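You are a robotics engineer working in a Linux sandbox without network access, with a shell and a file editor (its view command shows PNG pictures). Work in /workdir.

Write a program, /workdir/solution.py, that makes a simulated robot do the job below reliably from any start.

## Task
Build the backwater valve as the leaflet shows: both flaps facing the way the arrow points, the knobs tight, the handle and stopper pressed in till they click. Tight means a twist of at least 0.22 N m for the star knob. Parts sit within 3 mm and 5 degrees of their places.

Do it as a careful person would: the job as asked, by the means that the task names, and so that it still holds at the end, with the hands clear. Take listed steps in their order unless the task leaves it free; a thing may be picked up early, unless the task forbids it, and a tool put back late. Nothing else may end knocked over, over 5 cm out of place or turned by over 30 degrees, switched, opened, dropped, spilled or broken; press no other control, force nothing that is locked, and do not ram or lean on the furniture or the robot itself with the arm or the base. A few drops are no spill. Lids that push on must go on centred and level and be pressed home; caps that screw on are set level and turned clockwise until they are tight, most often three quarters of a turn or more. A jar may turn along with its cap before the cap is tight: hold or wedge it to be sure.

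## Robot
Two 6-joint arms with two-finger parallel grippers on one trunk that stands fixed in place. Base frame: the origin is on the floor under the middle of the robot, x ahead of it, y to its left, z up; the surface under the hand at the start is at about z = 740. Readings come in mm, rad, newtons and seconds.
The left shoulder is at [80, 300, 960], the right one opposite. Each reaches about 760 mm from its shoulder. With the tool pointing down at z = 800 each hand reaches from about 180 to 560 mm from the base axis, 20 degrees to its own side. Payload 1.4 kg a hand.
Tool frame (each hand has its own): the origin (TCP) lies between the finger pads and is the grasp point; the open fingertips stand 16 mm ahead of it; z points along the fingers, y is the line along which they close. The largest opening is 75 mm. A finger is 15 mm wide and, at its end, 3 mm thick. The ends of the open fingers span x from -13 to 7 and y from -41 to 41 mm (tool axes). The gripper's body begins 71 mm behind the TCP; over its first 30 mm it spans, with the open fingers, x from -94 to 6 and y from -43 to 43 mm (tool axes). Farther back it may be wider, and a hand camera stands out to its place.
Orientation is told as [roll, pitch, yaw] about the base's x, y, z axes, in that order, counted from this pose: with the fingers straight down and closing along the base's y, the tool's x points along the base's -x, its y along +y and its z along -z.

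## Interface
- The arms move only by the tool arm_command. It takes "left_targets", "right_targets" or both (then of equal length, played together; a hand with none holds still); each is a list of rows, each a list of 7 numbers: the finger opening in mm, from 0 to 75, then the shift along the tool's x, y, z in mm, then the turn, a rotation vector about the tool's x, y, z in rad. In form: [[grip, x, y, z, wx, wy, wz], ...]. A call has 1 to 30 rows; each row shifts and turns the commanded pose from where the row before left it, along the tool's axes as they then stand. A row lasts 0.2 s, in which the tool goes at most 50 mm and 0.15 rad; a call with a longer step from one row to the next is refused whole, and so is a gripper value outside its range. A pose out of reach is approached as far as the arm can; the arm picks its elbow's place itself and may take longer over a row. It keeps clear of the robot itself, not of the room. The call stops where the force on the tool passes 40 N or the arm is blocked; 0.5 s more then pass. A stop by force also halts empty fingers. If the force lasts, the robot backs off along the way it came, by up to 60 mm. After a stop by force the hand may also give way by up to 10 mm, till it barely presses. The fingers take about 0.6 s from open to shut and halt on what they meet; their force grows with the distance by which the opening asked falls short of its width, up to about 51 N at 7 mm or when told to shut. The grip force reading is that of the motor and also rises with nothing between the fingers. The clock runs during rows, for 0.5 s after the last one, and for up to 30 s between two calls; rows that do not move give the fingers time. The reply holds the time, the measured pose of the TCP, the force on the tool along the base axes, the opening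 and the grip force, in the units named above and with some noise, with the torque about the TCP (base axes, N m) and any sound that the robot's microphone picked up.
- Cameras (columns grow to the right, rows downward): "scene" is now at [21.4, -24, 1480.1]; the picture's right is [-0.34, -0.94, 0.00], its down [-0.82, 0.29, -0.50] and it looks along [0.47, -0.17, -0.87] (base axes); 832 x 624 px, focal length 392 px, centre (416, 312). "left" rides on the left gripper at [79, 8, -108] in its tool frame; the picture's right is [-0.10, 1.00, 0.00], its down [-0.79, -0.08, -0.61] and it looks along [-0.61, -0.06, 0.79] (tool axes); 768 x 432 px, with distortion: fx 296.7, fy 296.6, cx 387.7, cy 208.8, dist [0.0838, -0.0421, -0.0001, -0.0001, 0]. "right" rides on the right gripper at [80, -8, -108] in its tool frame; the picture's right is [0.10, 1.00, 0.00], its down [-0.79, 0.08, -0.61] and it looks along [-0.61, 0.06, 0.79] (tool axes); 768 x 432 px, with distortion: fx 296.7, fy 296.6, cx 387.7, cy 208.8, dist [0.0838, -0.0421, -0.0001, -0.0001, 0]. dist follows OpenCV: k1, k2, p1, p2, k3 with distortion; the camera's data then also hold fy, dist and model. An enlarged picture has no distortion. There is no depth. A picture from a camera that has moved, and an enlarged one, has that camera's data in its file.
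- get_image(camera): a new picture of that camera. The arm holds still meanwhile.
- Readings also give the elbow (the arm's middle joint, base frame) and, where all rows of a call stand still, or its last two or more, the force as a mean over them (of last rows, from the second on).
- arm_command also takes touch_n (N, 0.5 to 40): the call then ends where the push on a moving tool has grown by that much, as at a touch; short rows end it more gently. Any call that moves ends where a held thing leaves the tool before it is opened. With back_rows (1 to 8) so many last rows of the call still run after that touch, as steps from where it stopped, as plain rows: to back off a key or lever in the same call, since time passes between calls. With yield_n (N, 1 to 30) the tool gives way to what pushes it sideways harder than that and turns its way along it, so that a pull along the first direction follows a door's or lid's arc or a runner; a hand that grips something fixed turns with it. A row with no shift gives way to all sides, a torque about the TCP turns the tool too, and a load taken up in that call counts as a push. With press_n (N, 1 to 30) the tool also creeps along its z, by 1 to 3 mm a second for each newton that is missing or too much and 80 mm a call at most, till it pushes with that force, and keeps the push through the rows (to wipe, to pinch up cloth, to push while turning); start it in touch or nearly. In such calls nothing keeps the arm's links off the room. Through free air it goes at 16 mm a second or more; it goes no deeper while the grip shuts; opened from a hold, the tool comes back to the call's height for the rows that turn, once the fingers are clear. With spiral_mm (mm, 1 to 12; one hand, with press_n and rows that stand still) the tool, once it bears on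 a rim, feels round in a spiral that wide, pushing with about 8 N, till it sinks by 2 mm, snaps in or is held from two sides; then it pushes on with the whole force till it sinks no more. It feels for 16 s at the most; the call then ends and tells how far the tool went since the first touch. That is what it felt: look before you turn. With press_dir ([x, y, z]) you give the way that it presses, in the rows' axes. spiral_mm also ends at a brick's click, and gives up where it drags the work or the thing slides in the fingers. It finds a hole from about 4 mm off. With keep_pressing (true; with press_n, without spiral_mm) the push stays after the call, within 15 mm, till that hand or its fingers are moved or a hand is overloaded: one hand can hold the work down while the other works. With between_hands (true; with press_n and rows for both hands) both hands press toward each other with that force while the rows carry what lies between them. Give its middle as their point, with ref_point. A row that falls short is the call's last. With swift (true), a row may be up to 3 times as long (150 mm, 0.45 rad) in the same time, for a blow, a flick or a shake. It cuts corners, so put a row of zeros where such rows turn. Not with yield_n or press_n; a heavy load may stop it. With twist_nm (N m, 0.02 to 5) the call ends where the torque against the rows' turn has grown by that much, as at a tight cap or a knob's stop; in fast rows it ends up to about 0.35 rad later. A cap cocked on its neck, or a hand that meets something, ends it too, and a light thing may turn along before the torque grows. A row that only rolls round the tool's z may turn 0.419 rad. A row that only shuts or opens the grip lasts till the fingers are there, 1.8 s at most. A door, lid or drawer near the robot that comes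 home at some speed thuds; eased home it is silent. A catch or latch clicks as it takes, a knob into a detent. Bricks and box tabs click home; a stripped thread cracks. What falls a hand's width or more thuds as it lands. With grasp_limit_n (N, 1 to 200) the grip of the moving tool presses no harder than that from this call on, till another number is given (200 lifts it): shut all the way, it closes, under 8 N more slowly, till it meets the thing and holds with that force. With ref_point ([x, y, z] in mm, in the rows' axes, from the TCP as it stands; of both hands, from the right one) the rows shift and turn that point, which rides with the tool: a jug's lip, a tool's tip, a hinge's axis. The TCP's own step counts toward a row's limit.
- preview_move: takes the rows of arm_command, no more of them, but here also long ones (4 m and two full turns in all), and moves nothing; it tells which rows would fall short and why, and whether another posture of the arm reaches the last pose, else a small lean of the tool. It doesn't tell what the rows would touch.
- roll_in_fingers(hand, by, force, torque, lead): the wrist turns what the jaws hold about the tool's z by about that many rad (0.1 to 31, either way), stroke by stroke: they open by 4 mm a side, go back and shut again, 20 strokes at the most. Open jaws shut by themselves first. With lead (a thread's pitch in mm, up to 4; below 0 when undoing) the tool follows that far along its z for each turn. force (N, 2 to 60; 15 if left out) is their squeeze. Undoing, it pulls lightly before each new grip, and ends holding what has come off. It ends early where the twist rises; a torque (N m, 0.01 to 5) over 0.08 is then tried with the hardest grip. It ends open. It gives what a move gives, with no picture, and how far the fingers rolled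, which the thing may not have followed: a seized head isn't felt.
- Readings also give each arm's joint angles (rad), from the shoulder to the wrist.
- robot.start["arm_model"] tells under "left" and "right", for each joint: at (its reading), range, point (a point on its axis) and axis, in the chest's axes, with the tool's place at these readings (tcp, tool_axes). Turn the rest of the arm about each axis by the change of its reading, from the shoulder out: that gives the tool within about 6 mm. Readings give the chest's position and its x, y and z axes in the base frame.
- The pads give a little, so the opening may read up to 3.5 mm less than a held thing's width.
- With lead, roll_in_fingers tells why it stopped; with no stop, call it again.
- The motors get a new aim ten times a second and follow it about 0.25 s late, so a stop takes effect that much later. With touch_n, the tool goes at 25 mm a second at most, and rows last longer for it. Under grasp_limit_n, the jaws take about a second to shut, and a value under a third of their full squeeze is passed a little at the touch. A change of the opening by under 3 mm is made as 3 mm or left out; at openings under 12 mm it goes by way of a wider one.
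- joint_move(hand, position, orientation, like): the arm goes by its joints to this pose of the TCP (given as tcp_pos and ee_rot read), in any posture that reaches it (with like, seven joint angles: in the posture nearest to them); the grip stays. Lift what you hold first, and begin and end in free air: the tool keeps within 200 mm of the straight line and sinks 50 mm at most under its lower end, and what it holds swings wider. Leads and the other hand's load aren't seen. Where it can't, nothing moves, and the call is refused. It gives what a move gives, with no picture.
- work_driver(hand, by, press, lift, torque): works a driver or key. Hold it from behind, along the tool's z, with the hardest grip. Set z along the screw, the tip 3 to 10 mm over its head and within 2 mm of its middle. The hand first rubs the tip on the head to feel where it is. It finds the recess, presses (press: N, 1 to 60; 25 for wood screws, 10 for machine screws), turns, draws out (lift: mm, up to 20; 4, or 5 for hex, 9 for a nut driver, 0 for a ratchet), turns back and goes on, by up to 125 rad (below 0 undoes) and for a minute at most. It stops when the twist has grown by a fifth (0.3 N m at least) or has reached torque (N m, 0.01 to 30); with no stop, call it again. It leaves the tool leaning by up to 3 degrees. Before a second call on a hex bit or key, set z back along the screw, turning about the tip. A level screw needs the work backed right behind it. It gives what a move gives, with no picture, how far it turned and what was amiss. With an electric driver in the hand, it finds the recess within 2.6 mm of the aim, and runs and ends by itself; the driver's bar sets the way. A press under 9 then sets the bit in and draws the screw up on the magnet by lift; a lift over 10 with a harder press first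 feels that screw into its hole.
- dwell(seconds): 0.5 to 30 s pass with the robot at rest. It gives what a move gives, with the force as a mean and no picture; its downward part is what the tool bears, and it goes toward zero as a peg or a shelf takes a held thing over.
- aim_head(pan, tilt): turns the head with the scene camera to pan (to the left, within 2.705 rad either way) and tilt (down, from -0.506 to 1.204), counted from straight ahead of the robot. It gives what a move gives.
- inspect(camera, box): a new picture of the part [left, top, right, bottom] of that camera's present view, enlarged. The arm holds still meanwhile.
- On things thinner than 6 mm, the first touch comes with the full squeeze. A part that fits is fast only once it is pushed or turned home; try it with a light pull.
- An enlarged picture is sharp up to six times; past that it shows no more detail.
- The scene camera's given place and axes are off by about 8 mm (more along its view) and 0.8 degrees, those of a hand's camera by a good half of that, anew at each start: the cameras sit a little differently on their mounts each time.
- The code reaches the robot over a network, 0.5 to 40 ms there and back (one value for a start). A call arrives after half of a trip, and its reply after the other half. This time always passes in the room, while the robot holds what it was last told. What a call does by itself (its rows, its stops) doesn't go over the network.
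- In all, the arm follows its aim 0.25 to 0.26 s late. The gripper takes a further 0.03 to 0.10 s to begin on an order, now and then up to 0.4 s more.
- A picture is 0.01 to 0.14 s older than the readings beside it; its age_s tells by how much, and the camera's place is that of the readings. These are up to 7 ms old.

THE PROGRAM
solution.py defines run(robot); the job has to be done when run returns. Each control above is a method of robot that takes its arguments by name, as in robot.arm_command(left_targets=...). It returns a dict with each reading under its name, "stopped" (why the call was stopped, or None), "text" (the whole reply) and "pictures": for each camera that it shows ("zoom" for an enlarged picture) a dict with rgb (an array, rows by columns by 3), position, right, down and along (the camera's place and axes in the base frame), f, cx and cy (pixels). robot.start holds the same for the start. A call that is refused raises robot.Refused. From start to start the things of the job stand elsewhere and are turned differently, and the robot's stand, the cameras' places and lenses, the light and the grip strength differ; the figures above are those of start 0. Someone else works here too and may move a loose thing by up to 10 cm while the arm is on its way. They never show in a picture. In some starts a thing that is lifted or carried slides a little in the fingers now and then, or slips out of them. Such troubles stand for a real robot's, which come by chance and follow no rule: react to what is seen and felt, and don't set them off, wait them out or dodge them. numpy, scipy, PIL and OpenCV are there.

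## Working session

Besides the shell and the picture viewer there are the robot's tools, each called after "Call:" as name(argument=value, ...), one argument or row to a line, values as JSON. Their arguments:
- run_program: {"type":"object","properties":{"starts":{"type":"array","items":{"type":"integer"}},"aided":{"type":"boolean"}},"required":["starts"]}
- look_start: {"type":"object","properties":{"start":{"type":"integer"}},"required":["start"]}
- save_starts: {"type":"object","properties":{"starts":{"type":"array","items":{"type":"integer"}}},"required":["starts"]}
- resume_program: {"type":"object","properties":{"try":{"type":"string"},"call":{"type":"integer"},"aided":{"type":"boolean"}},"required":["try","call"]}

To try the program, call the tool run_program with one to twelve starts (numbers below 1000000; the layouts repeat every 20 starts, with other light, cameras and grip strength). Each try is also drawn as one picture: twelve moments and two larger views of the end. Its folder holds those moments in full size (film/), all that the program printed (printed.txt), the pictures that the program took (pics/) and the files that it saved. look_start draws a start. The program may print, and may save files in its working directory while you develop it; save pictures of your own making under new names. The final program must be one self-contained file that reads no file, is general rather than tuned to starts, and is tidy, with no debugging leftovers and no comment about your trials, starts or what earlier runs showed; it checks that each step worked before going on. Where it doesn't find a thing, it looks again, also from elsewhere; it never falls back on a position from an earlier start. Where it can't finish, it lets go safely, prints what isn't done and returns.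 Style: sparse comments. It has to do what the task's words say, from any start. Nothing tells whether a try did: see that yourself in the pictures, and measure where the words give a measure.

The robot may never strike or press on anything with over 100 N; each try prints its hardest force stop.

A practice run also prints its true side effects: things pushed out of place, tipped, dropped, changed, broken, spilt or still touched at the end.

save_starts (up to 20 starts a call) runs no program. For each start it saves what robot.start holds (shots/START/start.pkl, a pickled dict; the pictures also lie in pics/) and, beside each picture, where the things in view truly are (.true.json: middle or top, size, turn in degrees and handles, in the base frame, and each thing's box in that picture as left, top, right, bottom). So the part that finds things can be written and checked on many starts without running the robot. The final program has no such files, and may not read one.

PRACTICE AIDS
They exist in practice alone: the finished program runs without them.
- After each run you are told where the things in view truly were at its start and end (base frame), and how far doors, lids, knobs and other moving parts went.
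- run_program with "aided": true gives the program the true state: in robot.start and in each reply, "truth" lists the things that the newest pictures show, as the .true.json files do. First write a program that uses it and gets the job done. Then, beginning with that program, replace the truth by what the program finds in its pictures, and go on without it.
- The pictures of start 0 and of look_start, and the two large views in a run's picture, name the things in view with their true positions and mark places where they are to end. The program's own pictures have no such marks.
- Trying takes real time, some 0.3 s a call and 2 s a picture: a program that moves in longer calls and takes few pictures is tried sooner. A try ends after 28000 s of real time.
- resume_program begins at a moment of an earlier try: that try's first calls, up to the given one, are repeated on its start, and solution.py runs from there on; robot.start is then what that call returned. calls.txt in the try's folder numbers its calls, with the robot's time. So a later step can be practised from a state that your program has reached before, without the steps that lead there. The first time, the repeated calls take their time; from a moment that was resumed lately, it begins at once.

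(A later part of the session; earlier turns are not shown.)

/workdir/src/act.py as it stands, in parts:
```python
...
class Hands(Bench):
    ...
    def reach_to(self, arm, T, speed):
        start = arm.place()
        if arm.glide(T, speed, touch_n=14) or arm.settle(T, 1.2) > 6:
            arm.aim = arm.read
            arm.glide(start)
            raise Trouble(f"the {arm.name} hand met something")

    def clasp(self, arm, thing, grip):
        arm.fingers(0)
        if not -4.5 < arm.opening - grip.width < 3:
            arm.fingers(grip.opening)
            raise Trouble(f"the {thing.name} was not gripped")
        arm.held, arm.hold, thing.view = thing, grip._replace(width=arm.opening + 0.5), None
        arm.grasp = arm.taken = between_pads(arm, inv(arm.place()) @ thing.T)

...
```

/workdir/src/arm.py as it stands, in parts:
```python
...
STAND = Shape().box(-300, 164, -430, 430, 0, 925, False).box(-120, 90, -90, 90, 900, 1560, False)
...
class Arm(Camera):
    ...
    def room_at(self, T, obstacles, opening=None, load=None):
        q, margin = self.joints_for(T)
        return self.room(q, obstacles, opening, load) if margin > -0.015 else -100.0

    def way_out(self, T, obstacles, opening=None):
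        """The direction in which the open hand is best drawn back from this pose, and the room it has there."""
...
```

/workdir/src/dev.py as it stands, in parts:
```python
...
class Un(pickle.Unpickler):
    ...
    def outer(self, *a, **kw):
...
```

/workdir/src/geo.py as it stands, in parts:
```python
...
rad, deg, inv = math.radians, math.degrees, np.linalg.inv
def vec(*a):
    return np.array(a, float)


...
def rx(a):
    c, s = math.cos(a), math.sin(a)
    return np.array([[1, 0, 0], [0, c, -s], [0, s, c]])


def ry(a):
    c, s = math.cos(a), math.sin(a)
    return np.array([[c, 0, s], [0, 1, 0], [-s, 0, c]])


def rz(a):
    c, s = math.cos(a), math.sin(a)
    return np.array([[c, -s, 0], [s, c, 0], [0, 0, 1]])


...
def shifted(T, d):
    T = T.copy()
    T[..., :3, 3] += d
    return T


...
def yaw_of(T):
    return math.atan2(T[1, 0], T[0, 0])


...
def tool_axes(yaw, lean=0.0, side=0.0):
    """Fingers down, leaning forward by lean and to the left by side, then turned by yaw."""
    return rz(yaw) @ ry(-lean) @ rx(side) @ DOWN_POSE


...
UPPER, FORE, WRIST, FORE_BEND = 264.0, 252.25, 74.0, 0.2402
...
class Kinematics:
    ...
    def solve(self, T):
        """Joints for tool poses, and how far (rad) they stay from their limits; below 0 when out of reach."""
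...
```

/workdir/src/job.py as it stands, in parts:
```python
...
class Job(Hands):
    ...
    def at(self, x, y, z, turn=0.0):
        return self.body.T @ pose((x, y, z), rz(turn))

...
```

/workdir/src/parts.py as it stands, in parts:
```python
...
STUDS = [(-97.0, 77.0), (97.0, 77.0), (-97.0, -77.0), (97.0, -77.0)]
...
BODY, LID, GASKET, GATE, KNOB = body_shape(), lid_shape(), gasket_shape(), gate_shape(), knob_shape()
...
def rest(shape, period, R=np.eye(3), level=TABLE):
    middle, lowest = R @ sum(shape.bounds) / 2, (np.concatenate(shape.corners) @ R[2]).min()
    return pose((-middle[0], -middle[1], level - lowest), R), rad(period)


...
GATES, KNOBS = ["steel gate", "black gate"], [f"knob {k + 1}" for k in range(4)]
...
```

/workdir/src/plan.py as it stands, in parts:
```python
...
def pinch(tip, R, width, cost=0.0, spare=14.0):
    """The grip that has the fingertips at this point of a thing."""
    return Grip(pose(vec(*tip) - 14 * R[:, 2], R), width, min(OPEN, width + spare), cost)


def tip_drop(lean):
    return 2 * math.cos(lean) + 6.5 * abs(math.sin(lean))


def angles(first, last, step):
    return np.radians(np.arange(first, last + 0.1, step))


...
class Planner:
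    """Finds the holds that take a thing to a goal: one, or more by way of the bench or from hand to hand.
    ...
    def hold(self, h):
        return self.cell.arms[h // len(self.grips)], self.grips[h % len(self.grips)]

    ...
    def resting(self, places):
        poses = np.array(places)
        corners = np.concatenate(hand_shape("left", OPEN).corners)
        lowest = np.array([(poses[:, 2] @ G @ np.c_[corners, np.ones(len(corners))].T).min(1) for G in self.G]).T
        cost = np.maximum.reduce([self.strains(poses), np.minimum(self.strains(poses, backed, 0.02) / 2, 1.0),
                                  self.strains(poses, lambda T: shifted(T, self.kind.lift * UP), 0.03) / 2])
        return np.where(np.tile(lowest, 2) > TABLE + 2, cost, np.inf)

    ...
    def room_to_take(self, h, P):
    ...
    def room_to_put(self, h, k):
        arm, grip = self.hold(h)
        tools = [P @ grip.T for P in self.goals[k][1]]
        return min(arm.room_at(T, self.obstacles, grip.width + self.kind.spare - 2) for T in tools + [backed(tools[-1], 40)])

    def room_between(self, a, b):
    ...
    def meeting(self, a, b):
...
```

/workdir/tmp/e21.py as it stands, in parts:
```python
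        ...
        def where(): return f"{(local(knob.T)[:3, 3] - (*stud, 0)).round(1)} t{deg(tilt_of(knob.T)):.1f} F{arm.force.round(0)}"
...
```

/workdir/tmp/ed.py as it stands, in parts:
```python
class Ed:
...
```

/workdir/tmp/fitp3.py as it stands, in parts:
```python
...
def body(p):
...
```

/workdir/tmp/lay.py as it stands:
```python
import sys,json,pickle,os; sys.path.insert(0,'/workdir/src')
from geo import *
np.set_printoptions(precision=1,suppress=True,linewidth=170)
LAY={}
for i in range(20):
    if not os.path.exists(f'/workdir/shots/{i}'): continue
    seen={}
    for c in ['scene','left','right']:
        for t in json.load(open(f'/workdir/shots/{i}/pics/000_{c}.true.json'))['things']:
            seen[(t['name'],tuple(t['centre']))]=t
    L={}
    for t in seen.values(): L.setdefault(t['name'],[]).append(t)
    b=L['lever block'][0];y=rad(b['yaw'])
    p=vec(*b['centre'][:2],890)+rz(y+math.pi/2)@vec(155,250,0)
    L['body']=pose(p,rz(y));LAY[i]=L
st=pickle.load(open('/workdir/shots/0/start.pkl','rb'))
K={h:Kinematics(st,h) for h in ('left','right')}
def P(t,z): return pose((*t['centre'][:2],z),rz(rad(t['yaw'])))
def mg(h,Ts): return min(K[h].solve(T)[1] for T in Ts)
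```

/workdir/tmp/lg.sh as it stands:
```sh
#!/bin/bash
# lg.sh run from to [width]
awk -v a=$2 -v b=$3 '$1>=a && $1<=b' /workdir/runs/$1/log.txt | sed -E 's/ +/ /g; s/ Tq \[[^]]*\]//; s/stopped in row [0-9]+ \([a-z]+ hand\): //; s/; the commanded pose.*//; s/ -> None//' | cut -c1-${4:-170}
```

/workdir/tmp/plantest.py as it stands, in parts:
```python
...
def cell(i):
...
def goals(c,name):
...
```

```bash
cd /workdir && cat > tmp/kreach.py <<'EOF'
import sys
src=open('/workdir/tmp/plantest.py').read().split("if __name__")[0];exec(src)
def reserve(arm,T):
    q,m=arm.kin.solve(T)
    return np.where(q[...,2]>FORE_BEND,np.minimum(np.minimum(q-arm.kin.low,arm.kin.high-q)[...,[0,1,3,4,5]].min(-1)*100,(UPPER+FORE)*(1-np.cos((q[...,2]-FORE_BEND)/2))),m*100)
print(np.degrees(cell(0).arms[0].kin.low),np.degrees(cell(0).arms[0].kin.high))
for i in LAY:
    c=cell(i)
    for n in GATES+['gasket']: c.things.pop(n)
    c.things['lid'].T=c.at(0,0,3)
    obs=[(STAND,np.eye(4)),(BODY,c.body.T),(LID,c.at(0,0,3))]
    out=[]
    for st in STUDS[:2]:
        o=[]
        for lmax,stroke in ((52.5,72),(52.5,36),(52.5,0),(60,72),(60,36),(75,72),(75,36)):
            best=(-99,)
            cand=[]
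            for arm in c.arms:
              for lean in angles(30,lmax,7.5):
                for yaw in angles(-120,120,3):
                    Ts=[]
                    for t,z in ((0,18),(0,11),(.5,11),(1,11),(1,18)):
                        y=yaw-rad(stroke)*t
                        tip=c.at(*st,z)[:3,3]+rz(y)@vec(4*math.sin(lean)-4*math.cos(lean),0,6+tip_drop(lean))
                        Ts.append(pinch(tip,tool_axes(y,lean),37).T)
                    cand.append((reserve(arm,np.array(Ts)).min(),arm,lean,Ts))
            for r,arm,lean,Ts in sorted(cand,key=lambda x:-x[0])[:150]:
                if r<0 or min(arm.room_at(T,obs,52) for T in Ts)>2: best=(r,arm.name[0],deg(lean));break
            o.append('%3.0f%s%2.0f'%best if len(best)>1 else '  --- ')
        out.append(' '.join(o))
    print('%2d'%i,np.round(c.body.T[:2,3]),'%4.0f'%deg(yaw_of(c.body.T)),' | '.join(out),flush=True)
EOF
timeout 550 python3 tmp/kreach.py
```

```text
[-173.   -88.    13.8  -88.   -88.  -118. ] [148. 118. 175.  88.  88. 118.]
 0 [ 470. -340.]  -90 102r45 125r45 149r53 102r45 125r45 102r45 125r45 | 102r45 123r45 151r53 102r45 123r45 102r45 123r45
 1 [570. -90.]  -90  -5l53  21l53  31l53  -1r60  49l60  10l75  70l68 |  48r53  76r53  86r53  48r53  80r60  48r53  80r60
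 2 [570. -40.]  -90  12l53  40l53  50l53  12l53  64l60  13l75  84l68 |  39r53  66r53  75r53  39r53  78r60  39r53  88r75
 3 [570.  10.]  -90  31l53  58l53  67l53  31l53  74l60  31l53  93l68 |  23r53  51r53  61r53  23r53  71r60  23r53  96r75
 4 [432. 374.]  -45  99l45 124l45 145l53  99l45 124l45  99l45 124l45 | 101l45 124l45 134l53 101l45 124l45 101l45 124l45
 5 [570. -40.]  -90  12l53  40l53  50l53  12l53  64l60  13l75  84l68 |  39r53  66r53  75r53  39r53  78r60  39r53  88r75
 6 [ 570. -140.]  -90  -2r53  16r53  45r53  -2r53  26l60   1l75  51l68 |  57r53  84r53  93r53  57r53  84r53  57r53  84r53
 8 [570. -40.]  -90  12l53  40l53  50l53  12l53  64l60  13l75  84l68 |  39r53  66r53  75r53  39r53  78r60  39r53  88r75
 9 [570. -90.]  -90  -5l53  21l53  31l53  -1r60  49l60  10l75  70l68 |  48r53  76r53  86r53  48r53  80r60  48r53  80r60
10 [570. -40.]  -90  12l53  40l53  50l53  12l53  64l60  13l75  84l68 |  39r53  66r53  75r53  39r53  78r60  39r53  88r75
11 [570.  10.]  -90  31l53  58l53  67l53  31l53  74l60  31l53  93l68 |  23r53  51r53  61r53  23r53  71r60  23r53  96r75
12 [570. -90.]  -90  -5l53  21l53  31l53  -1r60  49l60  10l75  70l68 |  48r53  76r53  86r53  48r53  80r60  48r53  80r60
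13 [361. 445.]  -45  99l45 123l45 143l53  99l45 123l45  99l45 123l45 | 100l45 125l45 146l53 100l45 125l45 100l45 125l45
14 [470. 260.]  -90 102l45 125l45 149l53 102l45 125l45 102l45 125l45 | 102l45 123l45 151l53 102l45 123l45 102l45 123l45
15 [ 374. -432.] -135 102r45 126r45 146r53 102r45 126r45 102r45 126r45 |  98r45 123r45 144r53  98r45 123r45  98r45 123r45
16 [570.  10.]  -90  31l53  58l53  67l53  31l53  74l60  31l53  93l68 |  23r53  51r53  61r53  23r53  71r60  23r53  96r75
17 [570. -40.]  -90  12l53  40l53  50l53  12l53  64l60  13l75  84l68 |  39r53  66r53  75r53  39r53  78r60  39r53  88r75
18 [570. -90.]  -90  -5l53  21l53  31l53  -1r60  49l60  10l75  70l68 |  48r53  76r53  86r53  48r53  80r60  48r53  80r60
19 [570.  10.]  -90  31l53  58l53  67l53  31l53  74l60  31l53  93l68 |  23r53  51r53  61r53  23r53  71r60  23r53  96r75
```

```bash
cd /workdir && grep -h "PLAN\|thing handle\|thing knob" runs/019_start2/log.txt | cut -c1-200; grep -h "PLAN handle\|thing handle" runs/*/log.txt | cut -c1-200 | head -20; cat > tmp/h2.py <<'EOF'
import sys
src=open('/workdir/tmp/plantest.py').read().split("if __name__")[0];exec(src)
for i,n in ((2,'handle'),(15,'knob 3')):
    c=cell(i)
    for m in ['steel gate','black gate','gasket','lid']+KNOBS+['handle']:
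        if m==n: break
        c.things[m].T=goals(c,m)[0][1][-1]
    pl=Planner(c,c.things[n],goals(c,n));P=c.things[n].T
    print(i,n,P[:3,3],(inv(c.body.T)@P)[:3,3],deg(yaw_of(P)),np.isfinite(pl.rest[0]).sum())
    rows=[]
    for h in np.nonzero(np.isfinite(pl.rest[0]))[0]:
        arm,g=pl.hold(h);T=P@g.T
        r=arm.room_at(T,pl.obstacles,g.opening)
        who={t.name:round(arm.room_at(T,[(t.shape,t.T)],g.opening),1) for t in c.things.values() if t.name!=n}
        who['stand']=round(arm.room_at(T,[(STAND,np.eye(4))],g.opening),1)
        rows.append((r,arm.name,g.width,round(deg(math.acos(-T[2,2]))),min(who.items(),key=lambda x:x[1]),pl.room_to_take(h,P) if r>2 else None,pl.rest[0,h]))
    for r in sorted(rows,key=lambda r:-r[0])[:12]: print(r)
EOF
python3 tmp/h2.py
```

```text
  59   103s   thing knob 1 <137.1,-173.3,-150.0 y-44 t0> [ 394.5 -175.9  752.5] yaw -133.6 
  59   103s   thing knob 2 <-8.2,-213.7,-150.0 y-1 t0> [353.6 -31.5 752.5] yaw -90.9 
  59   103s   thing knob 3 <-89.1,-153.0,-150.0 y-39 t0> [412.6  50.4 752.5] yaw -128.2 
  59   103s   thing knob 4 <-103.7,-219.8,-150.0 y23 t0> [347.   64.  752.5] yaw -66.8 
  59   103s   thing handle <184.2,-59.5,-133.8 y-5 t98> [ 481.8 -218.8  752.4] yaw -94.2 
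  60   103s   PLAN steel gate 1.1 cpu 0.2: (take left w14([0,9,118] 60)) put <-45.0,0.0,-132.0 y-0 t0>
  71   122s   PLAN steel gate 0.1 cpu 0.0: put <-45.0,0.0,-132.0 y-0 t0>
 112   189s   PLAN black gate 5.3 cpu 2.0: (take left w44([-3,0,123] 30)) (pass <114.3,-38.4,124.2 y153 t91> right w6([0,-41,97] 60)) put <25.0,0.0,-90.0 y-0 t0>
 124   210s   PLAN black gate 5.2 cpu 1.5: (pass <114.3,-38.4,124.2 y153 t91> right w6([0,-41,97] 60)) put <25.0,0.0,-90.0 y-0 t0>
 140   254s   PLAN black gate 1.4 cpu 0.0: put <25.0,0.0,-100.5 y-0 t0>
 167   309s   PLAN gasket 0.2 cpu 0.4: (take right w28([96,0,-1] 30)) put <0.0,0.0,8.5 y-0 t0>
 181   333s   PLAN gasket 3.2 cpu 2.1: (pass <-6.8,-97.7,252.0 y-13 t64> left w26([0,-77,0] 38)) put <0.0,0.0,8.5 y-0 t0>
 197   376s   PLAN gasket 0.2 cpu 0.0: put <0.0,0.0,8.5 y-0 t0>
 226   425s   PLAN lid 3.0 cpu 0.4: (take right w14([-3,-5,16] 23)) (lay <462.2,-58.4,-150.3 y48 t0>) (take right w14([-3,10,18] 45)) put <0.0,0.0,3.0 y-0 t0>
 240   444s   PLAN lid 2.3 cpu 0.4: (lay <449.9,-101.8,-150.3 y-97 t0>) (take right w14([-3,10,18] 45)) put <0.0,0.0,3.0 y-0 t0>
 248   458s   PLAN lid 0.0 cpu 0.0: (take right w14([-3,10,18] 45)) put <0.0,0.0,3.0 y-0 t0>
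 261   479s   PLAN lid 0.0 cpu 0.0: put <0.0,0.0,3.0 y-0 t0>
 291   526s   PLAN knob 1 0.2 cpu 0.0: (take left w37([1,1,12] 52)) put <-97.0,77.0,12.0 y12 t0>
 301   543s   PLAN knob 1 0.2 cpu 0.0: put <-97.0,77.0,12.0 y12 t0>
 390   643s   PLAN knob 1 2.4 cpu 1.2: (lay <-494.2,-15.1,-150.0 y62 t0>) (take left w37([1,-1,12] 52)) put <-97.0,77.0,12.0 y84 t0>
 398   659s   PLAN knob 1 0.2 cpu 0.0: (take left w37([1,-1,12] 52)) put <-97.0,77.0,12.0 y84 t0>
 409   673s   PLAN knob 1 2.4 cpu 2.5: (lay <-543.3,-182.4,-150.0 y176 t0>) (take left w37([-2,0,12] 52)) put <-97.0,77.0,12.0 y-132 t0>
 417   692s   PLAN knob 1 0.2 cpu 0.0: (take left w37([1,-1,12] 52)) put <-97.0,77.0,12.0 y84 t0>
 431   705s   PLAN knob 1 0.2 cpu 0.0: put <-97.0,77.0,12.0 y84 t0>
 523   978s   PLAN knob 2 0.2 cpu 0.0: (take right w37([1,0,12] 45)) put <97.0,77.0,12.0 y48 t0>
 533   993s   PLAN knob 2 0.2 cpu 0.0: put <97.0,77.0,12.0 y48 t0>
 631  1271s   PLAN knob 3 0.1 cpu 0.0: (take left w37([-2,-2,10] 23)) put <-97.0,-77.0,12.0 y72 t0>
 642  1289s   PLAN knob 3 0.1 cpu 0.0: put <-97.0,-77.0,12.0 y72 t0>
 723  1531s   PLAN knob 4 0.1 cpu 0.0: (take right w37([-2,-1,10] 23)) put <97.0,-77.0,12.0 y72 t0>
 735  1550s   PLAN knob 4 0.1 cpu 0.0: put <97.0,-77.0,12.0 y72 t0>
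 818  1808s   PLAN handle 4.0 cpu 4.8: (take right w11([0,-5,18] 60)) (lay <138.6,-144.5,-133.7 y-61 t98>) (take right w56([0,-3,47] 75)) put <58.0,0.3,-8.9 y180 t0>
 835  1841s   PLAN handle 3.9 cpu 4.0: (take right w11([0,-5,18] 60)) (lay <427.4,-130.0,-133.7 y51 t98>) (take right w56([0,-3,47] 75)) put <58.0,0.3,-8.9 y180 t0>
 847  1862s   PLAN handle 3.7 cpu 2.3: (lay <-176.4,-200.5,-133.7 y84 t98>) (take left w56([0,-3,47] 75)) put <58.0,0.3,-8.9 y180 t0>
 855  1891s   PLAN handle 0.3 cpu 0.1: (take left w56([0,-7,46] 75)) put <58.0,0.3,-8.9 y180 t0>
 869  1922s   PLAN handle 0.0 cpu 0.0: put <58.0,0.3,-8.9 y180 t0>
 925  2024s   PLAN handle 0.0 cpu 0.0: (take left w56([0,6,44] 60)) put <58.4,1.1,-6.3 y-8 t1>
 955  2088s   PLAN stopper 0.1 cpu 1.4: (take right w26([0,0,23] 45)) put <-64.0,0.6,10.5 y75 t0>
 966  2108s   PLAN stopper 0.0 cpu 0.1: put <-64.0,0.6,10.5 y15 t0>
  70   129s   thing handle <130.5,-173.2,-132.5 y10 t99> [ 260.5 -474.7  753.3] yaw -79.5 188.5
  81   141s   thing handle <295.4,-233.1,-132.9 y-101 t98> [458.4  34.4 753. ] yaw -145.4 169.5
  65   129s   thing handle <130.5,-173.2,-132.5 y10 t99> [ 260.5 -474.6  753.3] yaw -79.5 
  73   136s   thing handle <462.9,-45.7,-134.0 y87 t98> [680.9  72.5 752.2] yaw 42.5 
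  72   135s   thing handle <161.9,93.3,-132.5 y-164 t98> [ 349.  -630.2  753.8] yaw 60.3 
  58   106s   thing handle <184.0,-60.3,-133.4 y-5 t97> [ 480.9 -218.5  753.3] yaw -94.5 
  78   159s   thing handle <131.1,-172.9,-133.6 y10 t98> [ 260.8 -475.1  752.4] yaw -79.6 
  62   120s   thing handle <190.2,-120.4,-150.1 y19 t0> [ 451.3 -282.4  768.3] yaw -71.0 
  72   139s   thing handle <462.8,-45.8,-133.7 y87 t98> [680.7  72.5 752.3] yaw 42.6 
  72   136s   thing handle <160.9,95.3,-133.4 y-163 t98> [ 351.3 -630.8  752.7] yaw 61.0 
 715  1666s   PLAN handle 3.3 cpu 3.1: (take right w56([0,-3,48] 98)) (lay <12.6,-165.8,-133.7 y-48 t98>) (take right w56([0,-2,46] 60)) put <56.9,0.1,-9.0 y-180 t0>
 728  1686s   PLAN handle 3.2 cpu 2.3: (lay <98.1,-162.5,-133.7 y-78 t98>) (take right w56([0,-2,46] 60)) put <56.9,0.1,-9.0 y-180 t0>
 737  1723s   PLAN handle 0.5 cpu 0.0: (take right w56([0,-2,46] 60)) put <56.9,0.1,-9.0 y-180 t0>
 746  1749s   PLAN handle 0.5 cpu 0.0: put <56.9,0.1,-9.0 y-180 t0>
  59   103s   thing handle <184.2,-59.5,-133.8 y-5 t98> [ 481.8 -218.8  752.4] yaw -94.2 
 818  1808s   PLAN handle 4.0 cpu 4.8: (take right w11([0,-5,18] 60)) (lay <138.6,-144.5,-133.7 y-61 t98>) (take right w56([0,-3,47] 75)) put <58.0,0.3,-8.9 y180 t0>
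 835  1841s   PLAN handle 3.9 cpu 4.0: (take right w11([0,-5,18] 60)) (lay <427.4,-130.0,-133.7 y51 t98>) (take right w56([0,-3,47] 75)) put <58.0,0.3,-8.9 y180 t0>
 847  1862s   PLAN handle 3.7 cpu 2.3: (lay <-176.4,-200.5,-133.7 y84 t98>) (take left w56([0,-3,47] 75)) put <58.0,0.3,-8.9 y180 t0>
 855  1891s   PLAN handle 0.3 cpu 0.1: (take left w56([0,-7,46] 75)) put <58.0,0.3,-8.9 y180 t0>
 869  1922s   PLAN handle 0.0 cpu 0.0: put <58.0,0.3,-8.9 y180 t0>
2 handle [ 509.6 -223.5  756. ] [ 183.5  -60.4 -134. ] -95.0 21
(np.float64(-1.2979406583462527), 'right', 11, 30, ('body', np.float64(-1.3)), None, np.float64(0.0))
(np.float64(-1.9858906916398382), 'right', 56, 53, ('block', np.float64(-2.0)), None, np.float64(0.0))
(np.float64(-2.078407067652506), 'right', 56, 45, ('block', np.float64(-2.1)), None, np.float64(0.0))
(np.float64(-2.285140229628439), 'right', 56, 38, ('block', np.float64(-2.3)), None, np.float64(0.0))
(np.float64(-2.3530325754103956), 'right', 56, 30, ('block', np.float64(-2.4)), None, np.float64(0.0))
(np.float64(-2.392942239302613), 'right', 56, 23, ('block', np.float64(-2.4)), None, np.float64(0.0))
(np.float64(-7.311081200554391), 'right', 56, 16, ('body', np.float64(-7.3)), None, np.float64(0.0))
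(np.float64(-9.91999187688218), 'right', 56, 16, ('body', np.float64(-9.9)), None, np.float64(0.0))
(np.float64(-12.607966244062062), 'right', 11, 23, ('body', np.float64(-12.6)), None, np.float64(0.0))
(np.float64(-18.84249739422006), 'right', 11, 7, ('body', np.float64(-18.8)), None, np.float64(0.1981105433191726))
(np.float64(-19.56775945401216), 'right', 11, 0, ('body', np.float64(-19.6)), None, np.float64(0.0))
(np.float64(-20.430805379671483), 'right', 11, 8, ('body', np.float64(-20.4)), None, np.float64(0.0))
15 knob 3 [ 203. -335.  740.] [  52.7 -189.6 -150. ] 76.0 298
(np.float64(-5.1695884928241185), 'right', np.float64(36.59759047040551), 15, ('stand', np.float64(-5.2)), None, np.float64(0.0))
(np.float64(-5.8489591127988945), 'left', np.float64(36.59759047040551), 52, ('stand', np.float64(-5.8)), None, np.float64(0.642483981255562))
(np.float64(-7.439149573915756), 'right', np.float64(37.326744283010875), 15, ('stand', np.float64(-7.4)), None, np.float64(0.0))
(np.float64(-9.126074682744502), 'left', np.float64(37.326744283010875), 52, ('stand', np.float64(-9.1)), None, np.float64(0.08981349459060922))
(np.float64(-9.661837334082293), 'right', np.float64(37.76745677602615), 15, ('stand', np.float64(-9.7)), None, np.float64(1.5040923547700523e-05))
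(np.float64(-10.71516302120466), 'right', np.float64(37.326744283010875), 15, ('stand', np.float64(-10.7)), None, np.float64(0.0))
(np.float64(-10.977987750749492), 'left', np.float64(37.76745677602615), 52, ('stand', np.float64(-11.0)), None, np.float64(0.0007642635517519436))
(np.float64(-11.31419440869638), 'right', np.float64(37.914899411152845), 15, ('stand', np.float64(-11.3)), None, np.float64(0.002476769810793505))
(np.float64(-11.532556848371371), 'right', np.float64(37.326744283010875), 8, ('stand', np.float64(-11.5)), None, np.float64(0.0036870124999662567))
(np.float64(-12.245150113814617), 'left', np.float64(37.914899411152845), 52, ('stand', np.float64(-12.2)), None, np.float64(0.0))
(np.float64(-12.392182617992091), 'right', np.float64(37.76745677602615), 15, ('stand', np.float64(-12.4)), None, np.float64(0.015747127528120956))
(np.float64(-12.855541465739805), 'right', np.float64(37.76745677602615), 8, ('stand', np.float64(-12.9)), None, np.float64(0.012539760600949593))
```

```bash
cd /workdir && grep -H "TEXT" runs/019*/log.txt | grep -v heard | cut -c1-260 | head -20; grep -H "PLAN\|STEP\|TROUBLE in [pfg]" runs/019_start15/log.txt | cut -c1-220 | head -50
```

```text
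runs/019_start0/log.txt: 221   366s          TEXT right hand out of reach, approached as far as the arm can: row 13 (row 13: the arm can't take that pose from this posture; short by 3.0 mm and 0.035 rad)
runs/019_start0/log.txt: 230   389s          TEXT right hand out of reach, approached as far as the arm can: row 2 (row 2: joint 4 at its end (1 is at the shoulder); short by 9.0 mm and 0.017 rad)
runs/019_start0/log.txt: 231   390s          TEXT right hand out of reach, approached as far as the arm can: row 1 (row 1: joint 4 at its end (1 is at the shoulder); short by 6.0 mm and 0.017 rad)
runs/019_start0/log.txt: 236   398s          TEXT right hand out of reach, approached as far as the arm can: row 4 (row 4: joint 4 at its end (1 is at the shoulder); short by 7.0 mm and 0.0 rad)
runs/019_start0/log.txt: 237   399s          TEXT right hand out of reach, approached as far as the arm can: row 1 (row 1: joint 4 at its end (1 is at the shoulder); short by 6.0 mm and 0.017 rad)
runs/019_start0/log.txt: 238   400s          TEXT right hand out of reach, approached as far as the arm can: row 1 (row 1: joint 4 at its end (1 is at the shoulder); short by 6.0 mm and 0.017 rad)
runs/019_start0/log.txt: 242   406s          TEXT right hand out of reach, approached as far as the arm can: row 4 (row 4: joint 4 at its end (1 is at the shoulder); short by 9.0 mm and 0.0 rad)
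runs/019_start0/log.txt: 243   407s          TEXT right hand out of reach, approached as far as the arm can: row 1 (row 1: joint 4 at its end (1 is at the shoulder); short by 6.0 mm and 0.017 rad)
runs/019_start0/log.txt: 244   407s          TEXT right hand out of reach, approached as far as the arm can: row 1 (row 1: joint 4 at its end (1 is at the shoulder); short by 6.0 mm and 0.017 rad)
runs/019_start0/log.txt: 249   416s          TEXT right hand out of reach, approached as far as the arm can: row 4 (row 4: joint 4 at its end (1 is at the shoulder); short by 9.0 mm and 0.0 rad)
runs/019_start0/log.txt: 250   416s          TEXT right hand out of reach, approached as far as the arm can: row 1 (row 1: joint 4 at its end (1 is at the shoulder); short by 6.0 mm and 0.017 rad)
runs/019_start0/log.txt: 251   417s          TEXT right hand out of reach, approached as far as the arm can: row 1 (row 1: joint 4 at its end (1 is at the shoulder); short by 6.0 mm and 0.017 rad)
runs/019_start0/log.txt: 255   423s          TEXT right hand out of reach, approached as far as the arm can: row 4 (row 4: joint 4 at its end (1 is at the shoulder); short by 9.0 mm and 0.0 rad)
runs/019_start0/log.txt: 256   424s          TEXT right hand out of reach, approached as far as the arm can: row 1 (row 1: joint 4 at its end (1 is at the shoulder); short by 6.0 mm and 0.017 rad)
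runs/019_start0/log.txt: 257   425s          TEXT right hand out of reach, approached as far as the arm can: row 1 (row 1: joint 4 at its end (1 is at the shoulder); short by 6.0 mm and 0.017 rad)
runs/019_start0/log.txt: 262   433s          TEXT right hand out of reach, approached as far as the arm can: row 4 (row 4: joint 4 at its end (1 is at the shoulder); short by 8.0 mm and 0.0 rad)
runs/019_start0/log.txt: 263   434s          TEXT right hand out of reach, approached as far as the arm can: row 1 (row 1: joint 4 at its end (1 is at the shoulder); short by 6.0 mm and 0.017 rad)
runs/019_start0/log.txt: 264   434s          TEXT right hand out of reach, approached as far as the arm can: row 1 (row 1: joint 4 at its end (1 is at the shoulder); short by 6.0 mm and 0.017 rad)
runs/019_start0/log.txt: 268   440s          TEXT right hand out of reach, approached as far as the arm can: row 4 (row 4: joint 4 at its end (1 is at the shoulder); short by 9.0 mm and 0.0 rad)
runs/019_start0/log.txt: 269   441s          TEXT right hand out of reach, approached as far as the arm can: row 1 (row 1: joint 4 at its end (1 is at the shoulder); short by 7.0 mm and 0.017 rad)
runs/019_start15/log.txt:  72   136s === STEP steel gate
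runs/019_start15/log.txt:  73   136s   PLAN steel gate 0.0 cpu 0.1: (take right w44([-5,0,125] 45)) put <-45.0,0.0,-132.0 y0 t0>
runs/019_start15/log.txt:  86   154s   PLAN steel gate 0.0 cpu 0.0: put <-45.0,0.0,-132.0 y0 t0>
runs/019_start15/log.txt: 110   207s === STEP black gate
runs/019_start15/log.txt: 111   207s   PLAN black gate 1.2 cpu 0.0: (take right w44([-6,0,125] 52)) put <25.0,0.0,-132.0 y0 t0>
runs/019_start15/log.txt: 123   225s   PLAN black gate 6.8 cpu 1.7: (pass <-244.0,-323.7,52.5 y-43 t50> left w6([0,-41,97] 90)) (pass <-517.3,-445.9,223.1 y-52 t89> right w14([0,3,115] 15)) put <25.0,0.0,-132.0 y0 t0>
runs/019_start15/log.txt: 139   257s   PLAN black gate 3.7 cpu 1.4: (pass <-517.3,-445.9,223.1 y-52 t89> right w14([0,3,115] 15)) put <25.0,0.0,-132.0 y0 t0>
runs/019_start15/log.txt: 155   291s   PLAN black gate 0.2 cpu 0.0: put <25.0,0.0,-132.0 y0 t0>
runs/019_start15/log.txt: 178   346s === STEP gasket
runs/019_start15/log.txt: 179   346s   PLAN gasket 0.2 cpu 0.5: (take right w28([96,0,-3] 8)) put <0.0,0.0,8.5 y0 t0>
runs/019_start15/log.txt: 191   363s   PLAN gasket 0.3 cpu 0.0: put <0.0,0.0,8.5 y0 t0>
runs/019_start15/log.txt: 215   411s === STEP lid
runs/019_start15/log.txt: 216   411s   PLAN lid 0.0 cpu 0.0: (take right w14([-3,4,16] 15)) put <0.0,0.0,3.0 y0 t0>
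runs/019_start15/log.txt: 226   423s   PLAN lid 0.0 cpu 0.0: put <0.0,0.0,3.0 y0 t0>
runs/019_start15/log.txt: 257   473s === STEP knob 1
runs/019_start15/log.txt: 258   473s   PLAN knob 1 0.1 cpu 0.3: (take right w37([1,-2,10] 23)) put <-97.0,77.0,12.0 y48 t0>
runs/019_start15/log.txt: 270   492s   PLAN knob 1 0.1 cpu 0.0: put <-97.0,77.0,12.0 y48 t0>
runs/019_start15/log.txt: 363   754s === STEP knob 2
runs/019_start15/log.txt: 364   754s   PLAN knob 2 0.1 cpu 0.2: (take right w37([1,-1,11] 30)) put <97.0,77.0,12.0 y12 t0>
runs/019_start15/log.txt: 376   773s   PLAN knob 2 0.1 cpu 0.0: put <97.0,77.0,12.0 y12 t0>
runs/019_start15/log.txt: 458  1026s === STEP knob 3
runs/019_start15/log.txt: 459  1026s   PLAN knob 3 0.6 cpu 1.6: (take right w37([4,1,9] 8)) put <-97.0,-77.0,12.0 y36 t0>
runs/019_start15/log.txt: 471  1045s       TROUBLE in grab : the right hand met something
runs/019_start15/log.txt: 471  1045s   TROUBLE in put : the right hand met something
runs/019_start15/log.txt: 478  1058s   PLAN knob 3 2.1 cpu 3.7: (take right w37([5,0,10] 15)) (lay <237.7,-36.3,-150.0 y-173 t0>) (take right w37([4,0,8] 0)) put <-97.0,-77.0,12.0 y36 t0>
runs/019_start15/log.txt: 489  1080s   PLAN knob 3 0.8 cpu 0.0: put <-97.0,-77.0,12.0 y-120 t0>
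runs/019_start15/log.txt: 603  1351s === STEP knob 4
runs/019_start15/log.txt: 604  1351s   PLAN knob 4 0.0 cpu 0.0: (take right w37([1,-4,8] 0)) put <97.0,-77.0,12.0 y72 t0>
runs/019_start15/log.txt: 614  1370s   PLAN knob 4 0.0 cpu 0.0: put <97.0,-77.0,12.0 y-12 t0>
runs/019_start15/log.txt: 642  1445s   PLAN knob 4 0.0 cpu 0.0: (take right w37([1,-4,9] 8)) put <97.5,-77.0,19.0 y-86 t1>
runs/019_start15/log.txt: 714  1666s === STEP handle
runs/019_start15/log.txt: 715  1666s   PLAN handle 3.3 cpu 3.1: (take right w56([0,-3,48] 98)) (lay <12.6,-165.8,-133.7 y-48 t98>) (take right w56([0,-2,46] 60)) put <56.9,0.1,-9.0 y-180 t0>
runs/019_start15/log.txt: 728  1686s   PLAN handle 3.2 cpu 2.3: (lay <98.1,-162.5,-133.7 y-78 t98>) (take right w56([0,-2,46] 60)) put <56.9,0.1,-9.0 y-180 t0>
runs/019_start15/log.txt: 737  1723s   PLAN handle 0.5 cpu 0.0: (take right w56([0,-2,46] 60)) put <56.9,0.1,-9.0 y-180 t0>
runs/019_start15/log.txt: 746  1749s   PLAN handle 0.5 cpu 0.0: put <56.9,0.1,-9.0 y-180 t0>
runs/019_start15/log.txt: 792  1818s === STEP stopper
runs/019_start15/log.txt: 793  1818s   PLAN stopper 0.1 cpu 4.7: (take right w26([0,0,20] 15)) put <-65.1,0.1,10.5 y-30 t0>
runs/019_start15/log.txt: 805  1838s   PLAN stopper 0.0 cpu 0.0: put <-65.1,0.1,10.5 y-30 t0>
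runs/019_start15/log.txt: 867  1900s   TROUBLE in put : the stopper does not go in
runs/019_start15/log.txt: 872  1917s   PLAN stopper 0.0 cpu 0.0: put <-65.1,0.1,10.5 y-30 t0>
runs/019_start15/log.txt: 906  1961s       TROUBLE in glide : the robot refused a call: row 1 steps farther than a row can; nothing moved
runs/019_start15/log.txt: 906  1961s   TROUBLE in put : the robot refused a call: row 1 steps farther than a row can; nothing moved
runs/019_start15/log.txt: 910  1971s       TROUBLE in glide : the robot refused a call: row 1 steps farther than a row can; nothing moved
runs/019_start15/log.txt: 912  1972s       TROUBLE in glide : the robot refused a call: row 1 steps farther than a row can; nothing moved
runs/019_start15/log.txt: 914  1976s   NO PLAN stopper <121962.8,11238.3,79559.1 y5 t0> pick 0 put 240
runs/019_start15/log.txt: 914  1976s   TROUBLE in put : no way found to bring the stopper to its place
runs/019_start15/log.txt: 927  1994s   NO PLAN stopper <121492.4,11691.4,80210.1 y5 t0> pick 0 put 240
runs/019_start15/log.txt: 927  1994s   TROUBLE in put : no way found to bring the stopper to its place
runs/019_start15/log.txt: 940  2013s   NO PLAN stopper <121530.7,10687.4,80294.3 y5 t0> pick 0 put 240
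runs/019_start15/log.txt: 940  2013s   TROUBLE in put : no way found to bring the stopper to its place
```

```bash
cd /workdir && ls shots/15/pics runs/019_start15 | head -30; ls runs/019_start15/film
```

```text
runs/019_start15:
calls.txt
film
film.png
log.txt
n0008_find_body_BODY.pkl
n0008_way_BODY.pkl
n0010_way_LEAFLET.pkl
n0011_way_GASKET.pkl
n0012_way_GATE.pkl
n0013_way_GATE.pkl
n0014_way_KNOB.pkl
n0015_way_KNOB.pkl
n0016_way_KNOB.pkl
n0017_way_HANDLE.pkl
n0018_way_BLOCK.pkl
n0019_way_BLOCK.pkl
n0020_way_BLOCK.pkl
n0020_way_GATE.pkl
n0023_way_LID.pkl
n0024_way_STOPPER.pkl
n0025_way_BLOCK.pkl
n0029_way_HANDLE.pkl
n0032_sight_fingers_shape.pkl
n0033_sight_body_BODY.pkl
n0035_sight_body_BODY.pkl
n0037_sight_body_BODY.pkl
n0039_sight_body_BODY.pkl
n0041_sight_body_BODY.pkl
n0043_sight_body_BODY.pkl
00_0s.png
01_62s.png
02_161s.png
03_265s.png
04_506s.png
05_754s.png
06_1027s.png
07_1351s.png
08_1757s.png
09_1917s.png
10_1994s.png
11_2059s.png
```

```bash
cd /workdir && tmp/lg.sh 019_start15 459 490 230 | head -70; grep -h "STOPPED\|TEXT" runs/019_start15/log.txt | cut -c1-250 | head -20
```

```text
 459 1026s review . (leaflet knob 3 knob 4 handle stopper block)
 459 1026s ~ review KNOB sup 0.90 n 27 moved [-0.3 -0.6 -0. 0. 0. 0.1]
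 459 1026s search (lid gasket steel gate black gate knob 1 knob 2 knob 3 knob 4)
 459 1026s `locate -> knob 3 
 459 1026s put knob 3 ((0 (<-97.0,-77.0,40.0 y0 t0> <-97.0,-77.0,24.0 y0 t0> <-97.0,-77.0,12.0 y0 t0> <-97.0,-77.0,11.0 y-36 t0> <-97.0,-77.0,11.0 y-72 t0>)) (0 (<-97.0,-77.0,40.0 y12 t0> <-97.0,-77.0,24.0 y12 t0> <-97.0,-77.0,12.
 459 1026s PLAN knob 3 0.6 cpu 1.6: (take right w37([4,1,9] 8)) put <-97.0,-77.0,12.0 y36 t0>
 459 1026s take knob 3 right w37([4,1,9] 8)
 459 1026s grab knob 3 right w37([4,1,9] 8)
 460 1029s R fingers 51.33 | at [246.7 -75.7 200.6] lag [-0.8 0.2 2.1] open 50.3 F [ 0. -0. -1.] 
 461 1036s R travel <29.5,-190.1,-73.9 y18 t173> | at [ 29. -192.4 -75.5] lag [-1.3 1.9 -1.6] open 50.3 F [ 1. -0. -0.] 
 462 1036s ~ spot KNOB sup 0.89 n 134 moved [-2.6 -0.2 2.7 0. -0.1 0.4]
 462 1036s spot right knob 3 (8 8 2.50 0.01 0.01 0.10) -> <56.0,-190.5,-147.3 y-6 t0> 
 463 1039s R glide <47.4,-191.1,-102.3 y18 t173> 60 touch_n=14 | at [ 47.4 -194.3 -104.7] lag [-2.3 2.2 -2.3] open 50.3 F [-1. 0. 1.] 
 464 1040s R settle <47.4,-191.1,-102.3 y18 t173> 1.20 -> 1.09 | at [ 46.7 -190.3 -102.7] lag [ 0.5 -0. -0.2] open 50.3 F [-1. 1. -1.] 
 465 1040s ~ spot KNOB sup 0.82 n 144 moved [-0.1 -0.8 -1.1 0.5 -0.1 -0.2]
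 465 1040s spot right knob 3 (8 8 2.50 0.01 0.01 0.10) -> <56.5,-190.1,-148.3 y-6 t1> 
 466 1041s TEXT right hand out of reach, approached as far as the arm can: row 3 (row 3: the arm would meet the robot's body; short by 3.0 mm and 0.0 rad)
 466 1041s R glide <59.5,-190.0,-125.7 y18 t173> 25 touch_n=14 | at [ 51.6 -189.5 -109.8] lag [0. 0. 0.] open 50.3 F [-0. 1. 0.] 
 467 1042s TEXT right hand out of reach, approached as far as the arm can: row 1 (row 1: the arm would meet the robot's body; short by 18.0 mm and 0.0 rad)
 468 1042s TEXT right hand out of reach, approached as far as the arm can: row 1 (row 1: the arm would meet the robot's body; short by 12.0 mm and 0.0 rad)
 469 1043s TEXT right hand out of reach, approached as far as the arm can: row 1 (row 1: the arm would meet the robot's body; short by 13.0 mm and 0.0 rad)
 470 1044s TEXT right hand out of reach, approached as far as the arm can: row 1 (row 1: the arm would meet the robot's body; short by 11.0 mm and 0.0 rad)
 470 1044s R settle <59.5,-190.0,-125.7 y18 t173> 1.20 -> 11.05 | at [ 51.8 -189.6 -109.9] lag [2.9 2.4 7.9] open 50.3 F [ 1. -0. 1.] 
 471 1045s R glide <46.7,-190.3,-102.7 y18 t173> | at [ 46.9 -190. -103.4] lag [ 0.1 -0.3 -0.7] open 50.3 F [ 0. 0. -0.] 
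 471 1045s TROUBLE in grab : the right hand met something
 471 1045s TROUBLE in take : the right hand met something
 471 1045s TROUBLE in put : the right hand met something
 471 1045s recover
 471 1045s clear_off left
 471 1045s clear_off right
 472 1046s R glide <44.9,-190.7,-78.5 y19 t173> 40 | at [ 44.1 -190.2 -79. ] lag [ 0.9 0.3 -0.6] open 50.3 F [ 0. 1. -1.] 
 473 1048s R glide <42.1,-190.9,-54.1 y19 t173> 40 | at [ 42. -190.3 -54. ] lag [ 0.5 -0.3 0.1] open 50.3 F [-0. -0. -1.] 
 474 1049s R glide <40.0,-191.0,-29.1 y19 t173> 40 | at [ 39.8 -189.8 -28.6] lag [ 0.9 -0.6 0.5] open 50.3 F [ 0. 1. -1.] 
 475 1051s R glide <37.8,-190.5,-3.7 y18 t173> 40 | at [ 38.3 -190.3 -2.7] lag [-0.2 -0.4 1. ] open 50.3 F [-0. -1. -0.] 
 477 1058s R travel [-1.2 -0.3 1.7 1.2 0. 0. ] | at [246.6 -76.3 200.2] lag [-1.1 0.7 1.7] open 50.3 F [ 1. 1. -1.] 
 477 1058s clear_off left
 477 1058s clear_off right
 477 1058s locate knob 3 <-97.0,-77.0,15.0 y0 t0> (1.50 0.30)
 477 1058s scan scene (leaflet knob 3 knob 4 handle stopper block)
 478 1058s review . (leaflet knob 3 knob 4 handle stopper block)
 478 1058s ~ review KNOB sup 0.90 n 27 moved [-0.3 -0.6 -0. 0. 0. 0.1]
 478 1058s search (lid gasket steel gate black gate knob 1 knob 2 knob 3 knob 4)
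 478 1058s `locate -> knob 3 
 478 1058s put knob 3 ((0 (<-97.0,-77.0,40.0 y0 t0> <-97.0,-77.0,24.0 y0 t0> <-97.0,-77.0,12.0 y0 t0> <-97.0,-77.0,11.0 y-36 t0> <-97.0,-77.0,11.0 y-72 t0>)) (0 (<-97.0,-77.0,40.0 y12 t0> <-97.0,-77.0,24.0 y12 t0> <-97.0,-77.0,12.
 478 1058s PLAN knob 3 2.1 cpu 3.7: (take right w37([5,0,10] 15)) (lay <237.7,-36.3,-150.0 y-173 t0>) (take right w37([4,0,8] 0)) put <-97.0,-77.0,12.0 y36 t0>
 478 1058s take knob 3 right w37([5,0,10] 15)
 478 1058s grab knob 3 right w37([5,0,10] 15)
 479 1063s R fingers 50.60 | at [246.7 -76.3 200.3] lag [ 0. -0.1 0.1] open 50.3 F [ 0. 1. -1.] 
 481 1072s R travel <50.9,-192.5,-65.7 y12 t166> | at [ 49.9 -192.9 -65.1] lag [0.4 1. 0.6] open 50.3 F [-0. 0. -0.] 
 482 1072s ~ spot KNOB sup 0.88 n 136 moved [-1. -0.5 1.9 -0.2 0.2 0.2]
 482 1072s spot right knob 3 (8 8 2.50 0.01 0.01 0.10) -> <57.6,-190.4,-146.5 y-6 t0> 
 483 1074s R glide <56.2,-192.0,-98.5 y12 t165> 60 touch_n=14 | at [ 54.6 -192.4 -98.6] lag [ 0.8 1.4 -0. ] open 50.3 F [-0. 0. 0.] 
 484 1075s R settle <56.2,-192.0,-98.5 y12 t165> 1.20 -> 0.69 | at [ 55.7 -191.6 -98.6] lag [ 0.3 0.1 -0. ] open 50.3 F [-0. 0. -0.] 
 485 1075s ~ spot KNOB sup 0.87 n 140 moved [ 0.2 0.7 -1.6 0.2 0.2 0.3]
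 485 1075s spot right knob 3 (8 8 2.50 0.01 0.01 0.10) -> <57.0,-190.8,-148.0 y-5 t1> 
 486 1077s R glide <58.6,-191.6,-124.9 y13 t165> 25 touch_n=14 | at [ 58.8 -191. -125.7] lag [ 0.3 -0.6 -0.8] open 50.3 F [0. 1. 0.] 
 486 1077s R settle <58.6,-191.6,-124.9 y13 t165> 1.20 -> 0.76 | at [ 58.8 -191. -125.7] lag [ 0.1 -0.3 -0.4] open 50.3 F [0. 1. 0.] 
 487 1078s R fingers 0 | at [ 58.8 -191. -125.8] lag [ 0.1 -0.3 -0.5] open 36.0 F [1. 1. 1.] 
 487 1078s clasp right knob 3 w37([5,0,10] 15) | at [ 58.8 -191. -125.8] lag [ 0.1 -0.3 -0.5] open 36.0 F [1. 1. 1.] 
 487 1078s `grab -> True 
 488 1080s R glide <58.8,-191.0,-95.8 y13 t165> 50 | at [ 58.1 -191.3 -97.2] lag [ 0.3 0.6 -1.4] open 36.0 F [ 0. -1. -0.] 
 488 1080s R settle <58.8,-191.0,-95.8 y13 t165> 4 tries=2 -> 1.09 | at [ 58.1 -191.3 -97.2] lag [ 0.2 0.3 -0.7] open 36.0 F [ 0. -1. -0.] 
 489 1080s ~ regard KNOB sup 0.80 n 109 moved [ 0.3 0.1 -1.3 -3. 0.8 -0.3]
 489 1080s ~ regard KNOB sup 0.81 n 109 moved [ 0.5 -0. -1.3 -3.5 -0.2 -0.5]
 489 1080s PLAN knob 3 0.8 cpu 0.0: put <-97.0,-77.0,12.0 y-120 t0>
 290   519s        STOPPED stopped in row 4 (right hand): the force on the tool changed by as much as was asked; the commanded pose now lies on the row's line, as far along as the tool got
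 355   736s      STOPPED stopped in row 8 (right hand): the torque grew by the amount asked; the commanded pose is now the measured one
 357   739s      STOPPED stopped in row 3 (right hand): the torque grew by the amount asked; the commanded pose is now the measured one
 389   807s        STOPPED stopped in row 4 (right hand): the force on the tool changed by as much as was asked; the commanded pose now lies on the row's line, as far along as the tool got
 450  1007s      STOPPED stopped in row 6 (right hand): the torque grew by the amount asked; the commanded pose is now the measured one
 452  1011s      STOPPED stopped in row 3 (right hand): the torque grew by the amount asked; the commanded pose is now the measured one
 466  1041s            TEXT right hand out of reach, approached as far as the arm can: row 3 (row 3: the arm would meet the robot's body; short by 3.0 mm and 0.0 rad)
 467  1042s            TEXT right hand out of reach, approached as far as the arm can: row 1 (row 1: the arm would meet the robot's body; short by 18.0 mm and 0.0 rad)
 468  1042s            TEXT right hand out of reach, approached as far as the arm can: row 1 (row 1: the arm would meet the robot's body; short by 12.0 mm and 0.0 rad)
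 469  1043s            TEXT right hand out of reach, approached as far as the arm can: row 1 (row 1: the arm would meet the robot's body; short by 13.0 mm and 0.0 rad)
 470  1044s            TEXT right hand out of reach, approached as far as the arm can: row 1 (row 1: the arm would meet the robot's body; short by 11.0 mm and 0.0 rad)
 503  1111s        STOPPED stopped in row 4 (right hand): the force on the tool changed by as much as was asked; the commanded pose now lies on the row's line, as far along as the tool got
 520  1121s        STOPPED stopped in row 3 (right hand): the force on the tool changed by as much as was asked; the commanded pose now lies on the row's line, as far along as the tool got
 534  1131s        STOPPED stopped in row 4 (right hand): the force on the tool changed by as much as was asked; the commanded pose now lies on the row's line, as far along as the tool got
 595  1332s      STOPPED stopped in row 7 (right hand): the torque grew by the amount asked; the commanded pose is now the measured one
 597  1336s      STOPPED stopped in row 3 (right hand): the torque grew by the amount asked; the commanded pose is now the measured one
 624  1402s        STOPPED stopped in row 5 (right hand): the force on the tool changed by as much as was asked; the commanded pose now lies on the row's line, as far along as the tool got
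 627  1403s      STOPPED stopped in row 2 (right hand): the torque grew by the amount asked; the commanded pose is now the measured one
 629  1407s      STOPPED stopped in row 3 (right hand): the torque grew by the amount asked; the commanded pose is now the measured one
 708  1659s      STOPPED stopped in row 9 (right hand): the torque grew by the amount asked; the commanded pose is now the measured one
```

View /workdir/runs/019_start15/film/06_1027s.png

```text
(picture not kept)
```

```bash
cd /workdir && cat tmp/ed.py && cat > tmp/p1.py <<'EOF'
exec(open('/workdir/tmp/ed.py').read())
e=Ed('plan')
e('''        yield pinch(vec(0, 0, 15) + R @ vec(1, 0, 5), R, 11, 1.0)
''','''        for z in (15, 9):
            yield pinch(vec(0, 0, z) + R @ vec(1, 0, 5), R, 11, 2.5 - z / 10)
        for x in (-21, 21):
            yield pinch(vec(x, 0, 48.5) + rx(math.pi / 2) @ ry(lean) @ vec(1, 0, 4), rx(math.pi / 2) @ ry(lean) @ rz(flip) @ rz(0), 16.5, 1.2)
''')
e('''EXTRA_LEG = 2.0
''','''EXTRA_LEG = 2.0
ROOM, SCANT_ROOM = 2.0, -7.0  # the shapes are drawn generously, so a thing in a tight spot is still tried for
''')
e('''        self.rest = self.resting(self.places)
        self.swap''','''        self.rest = self.resting(self.places)
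        for arm, grip in thing.missed:
            alike = np.abs(self.G[:, :3, :3] - grip.T[:3, :3]).max((1, 2)) < 0.2
            self.rest[0] += 3 * np.outer([other is arm for other in cell.arms], alike).ravel()
        self.swap''')
e('''    def room_to_take(self, h, P):
        arm, grip = self.hold(h)
        T = P @ grip.T
        room = arm.room_at(T, self.obstacles, grip.opening)
        if room > 2:
            way, out = arm.way_out(T, self.obstacles + [(self.thing.shape, P)], grip.opening)
''','''    def room_to_take(self, h, P, least):
        arm, grip = self.hold(h)
        T = P @ grip.T
        room = arm.room_at(T, self.obstacles, grip.opening)
        if room > least:
            way, out = arm.way_out(T, self.obstacles + [(self.thing.shape, P)], grip.opening)
''')
e('''            room = (self.room_to_take(h, self.places[k]) if what == "place" else
                    self.room_to_put(h, k) if what == "put" else self.room_between(h, k) - 2)
            self.checked[step] = self.meeting(h, k) if what == "pass" and room > 2 else room
            extra = np.inf if room <= 2 or self.checked[step] is None else max(0.0, 0.1 * (5 - room))
''','''            least = SCANT_ROOM if (what, k) == ("place", 0) else ROOM
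            room = (self.room_to_take(h, self.places[k], least) if what == "place" else
                    self.room_to_put(h, k) if what == "put" else self.room_between(h, k) - 2)
            self.checked[step] = self.meeting(h, k) if what == "pass" and room > least else room
            extra = np.inf if room <= least or self.checked[step] is None else np.interp(room, (SCANT_ROOM, 1, ROOM, 5), (16, 4, 0.3, 0))
''')
e=Ed('arm')
e('''        self.view = self.home = None
''','''        self.view, self.home, self.missed = None, None, []
''')
e("if room > max(best[1], 0) else room","if room > best[1] else room")
e=Ed('act')
e('''            self.reach_to(arm, shifted(T @ grip.T, by * way), 60 if by else 25)
        self.clasp(arm, thing, grip)
        return True
''','''            thing.missed += [(arm, grip)] * (not by)
            self.reach_to(arm, shifted(T @ grip.T, by * way), 60 if by else 25)
        self.clasp(arm, thing, grip)
        thing.missed = []
        return True
''')
EOF
grep -n "def \|write" tmp/ed.py
```

```text
class Ed:
    def __init__(s,name): s.p=f'/workdir/src/{name}.py';s.s=open(s.p).read()
    def __call__(s,a,b):
        assert s.s.count(a)==1,(s.p,s.s.count(a),a)
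        s.s=s.s.replace(a,b);open(s.p,'w').write(s.s);return s
    def between(s,a,b,new):
        i=s.s.index(a);j=s.s.index(b,i+1);s.s=s.s[:i]+new+s.s[j:];open(s.p,'w').write(s.s);return s
2:    def __init__(s,name): s.p=f'/workdir/src/{name}.py';s.s=open(s.p).read()
3:    def __call__(s,a,b):
5:        s.s=s.s.replace(a,b);open(s.p,'w').write(s.s);return s
6:    def between(s,a,b,new):
7:        i=s.s.index(a);j=s.s.index(b,i+1);s.s=s.s[:i]+new+s.s[j:];open(s.p,'w').write(s.s);return s
```

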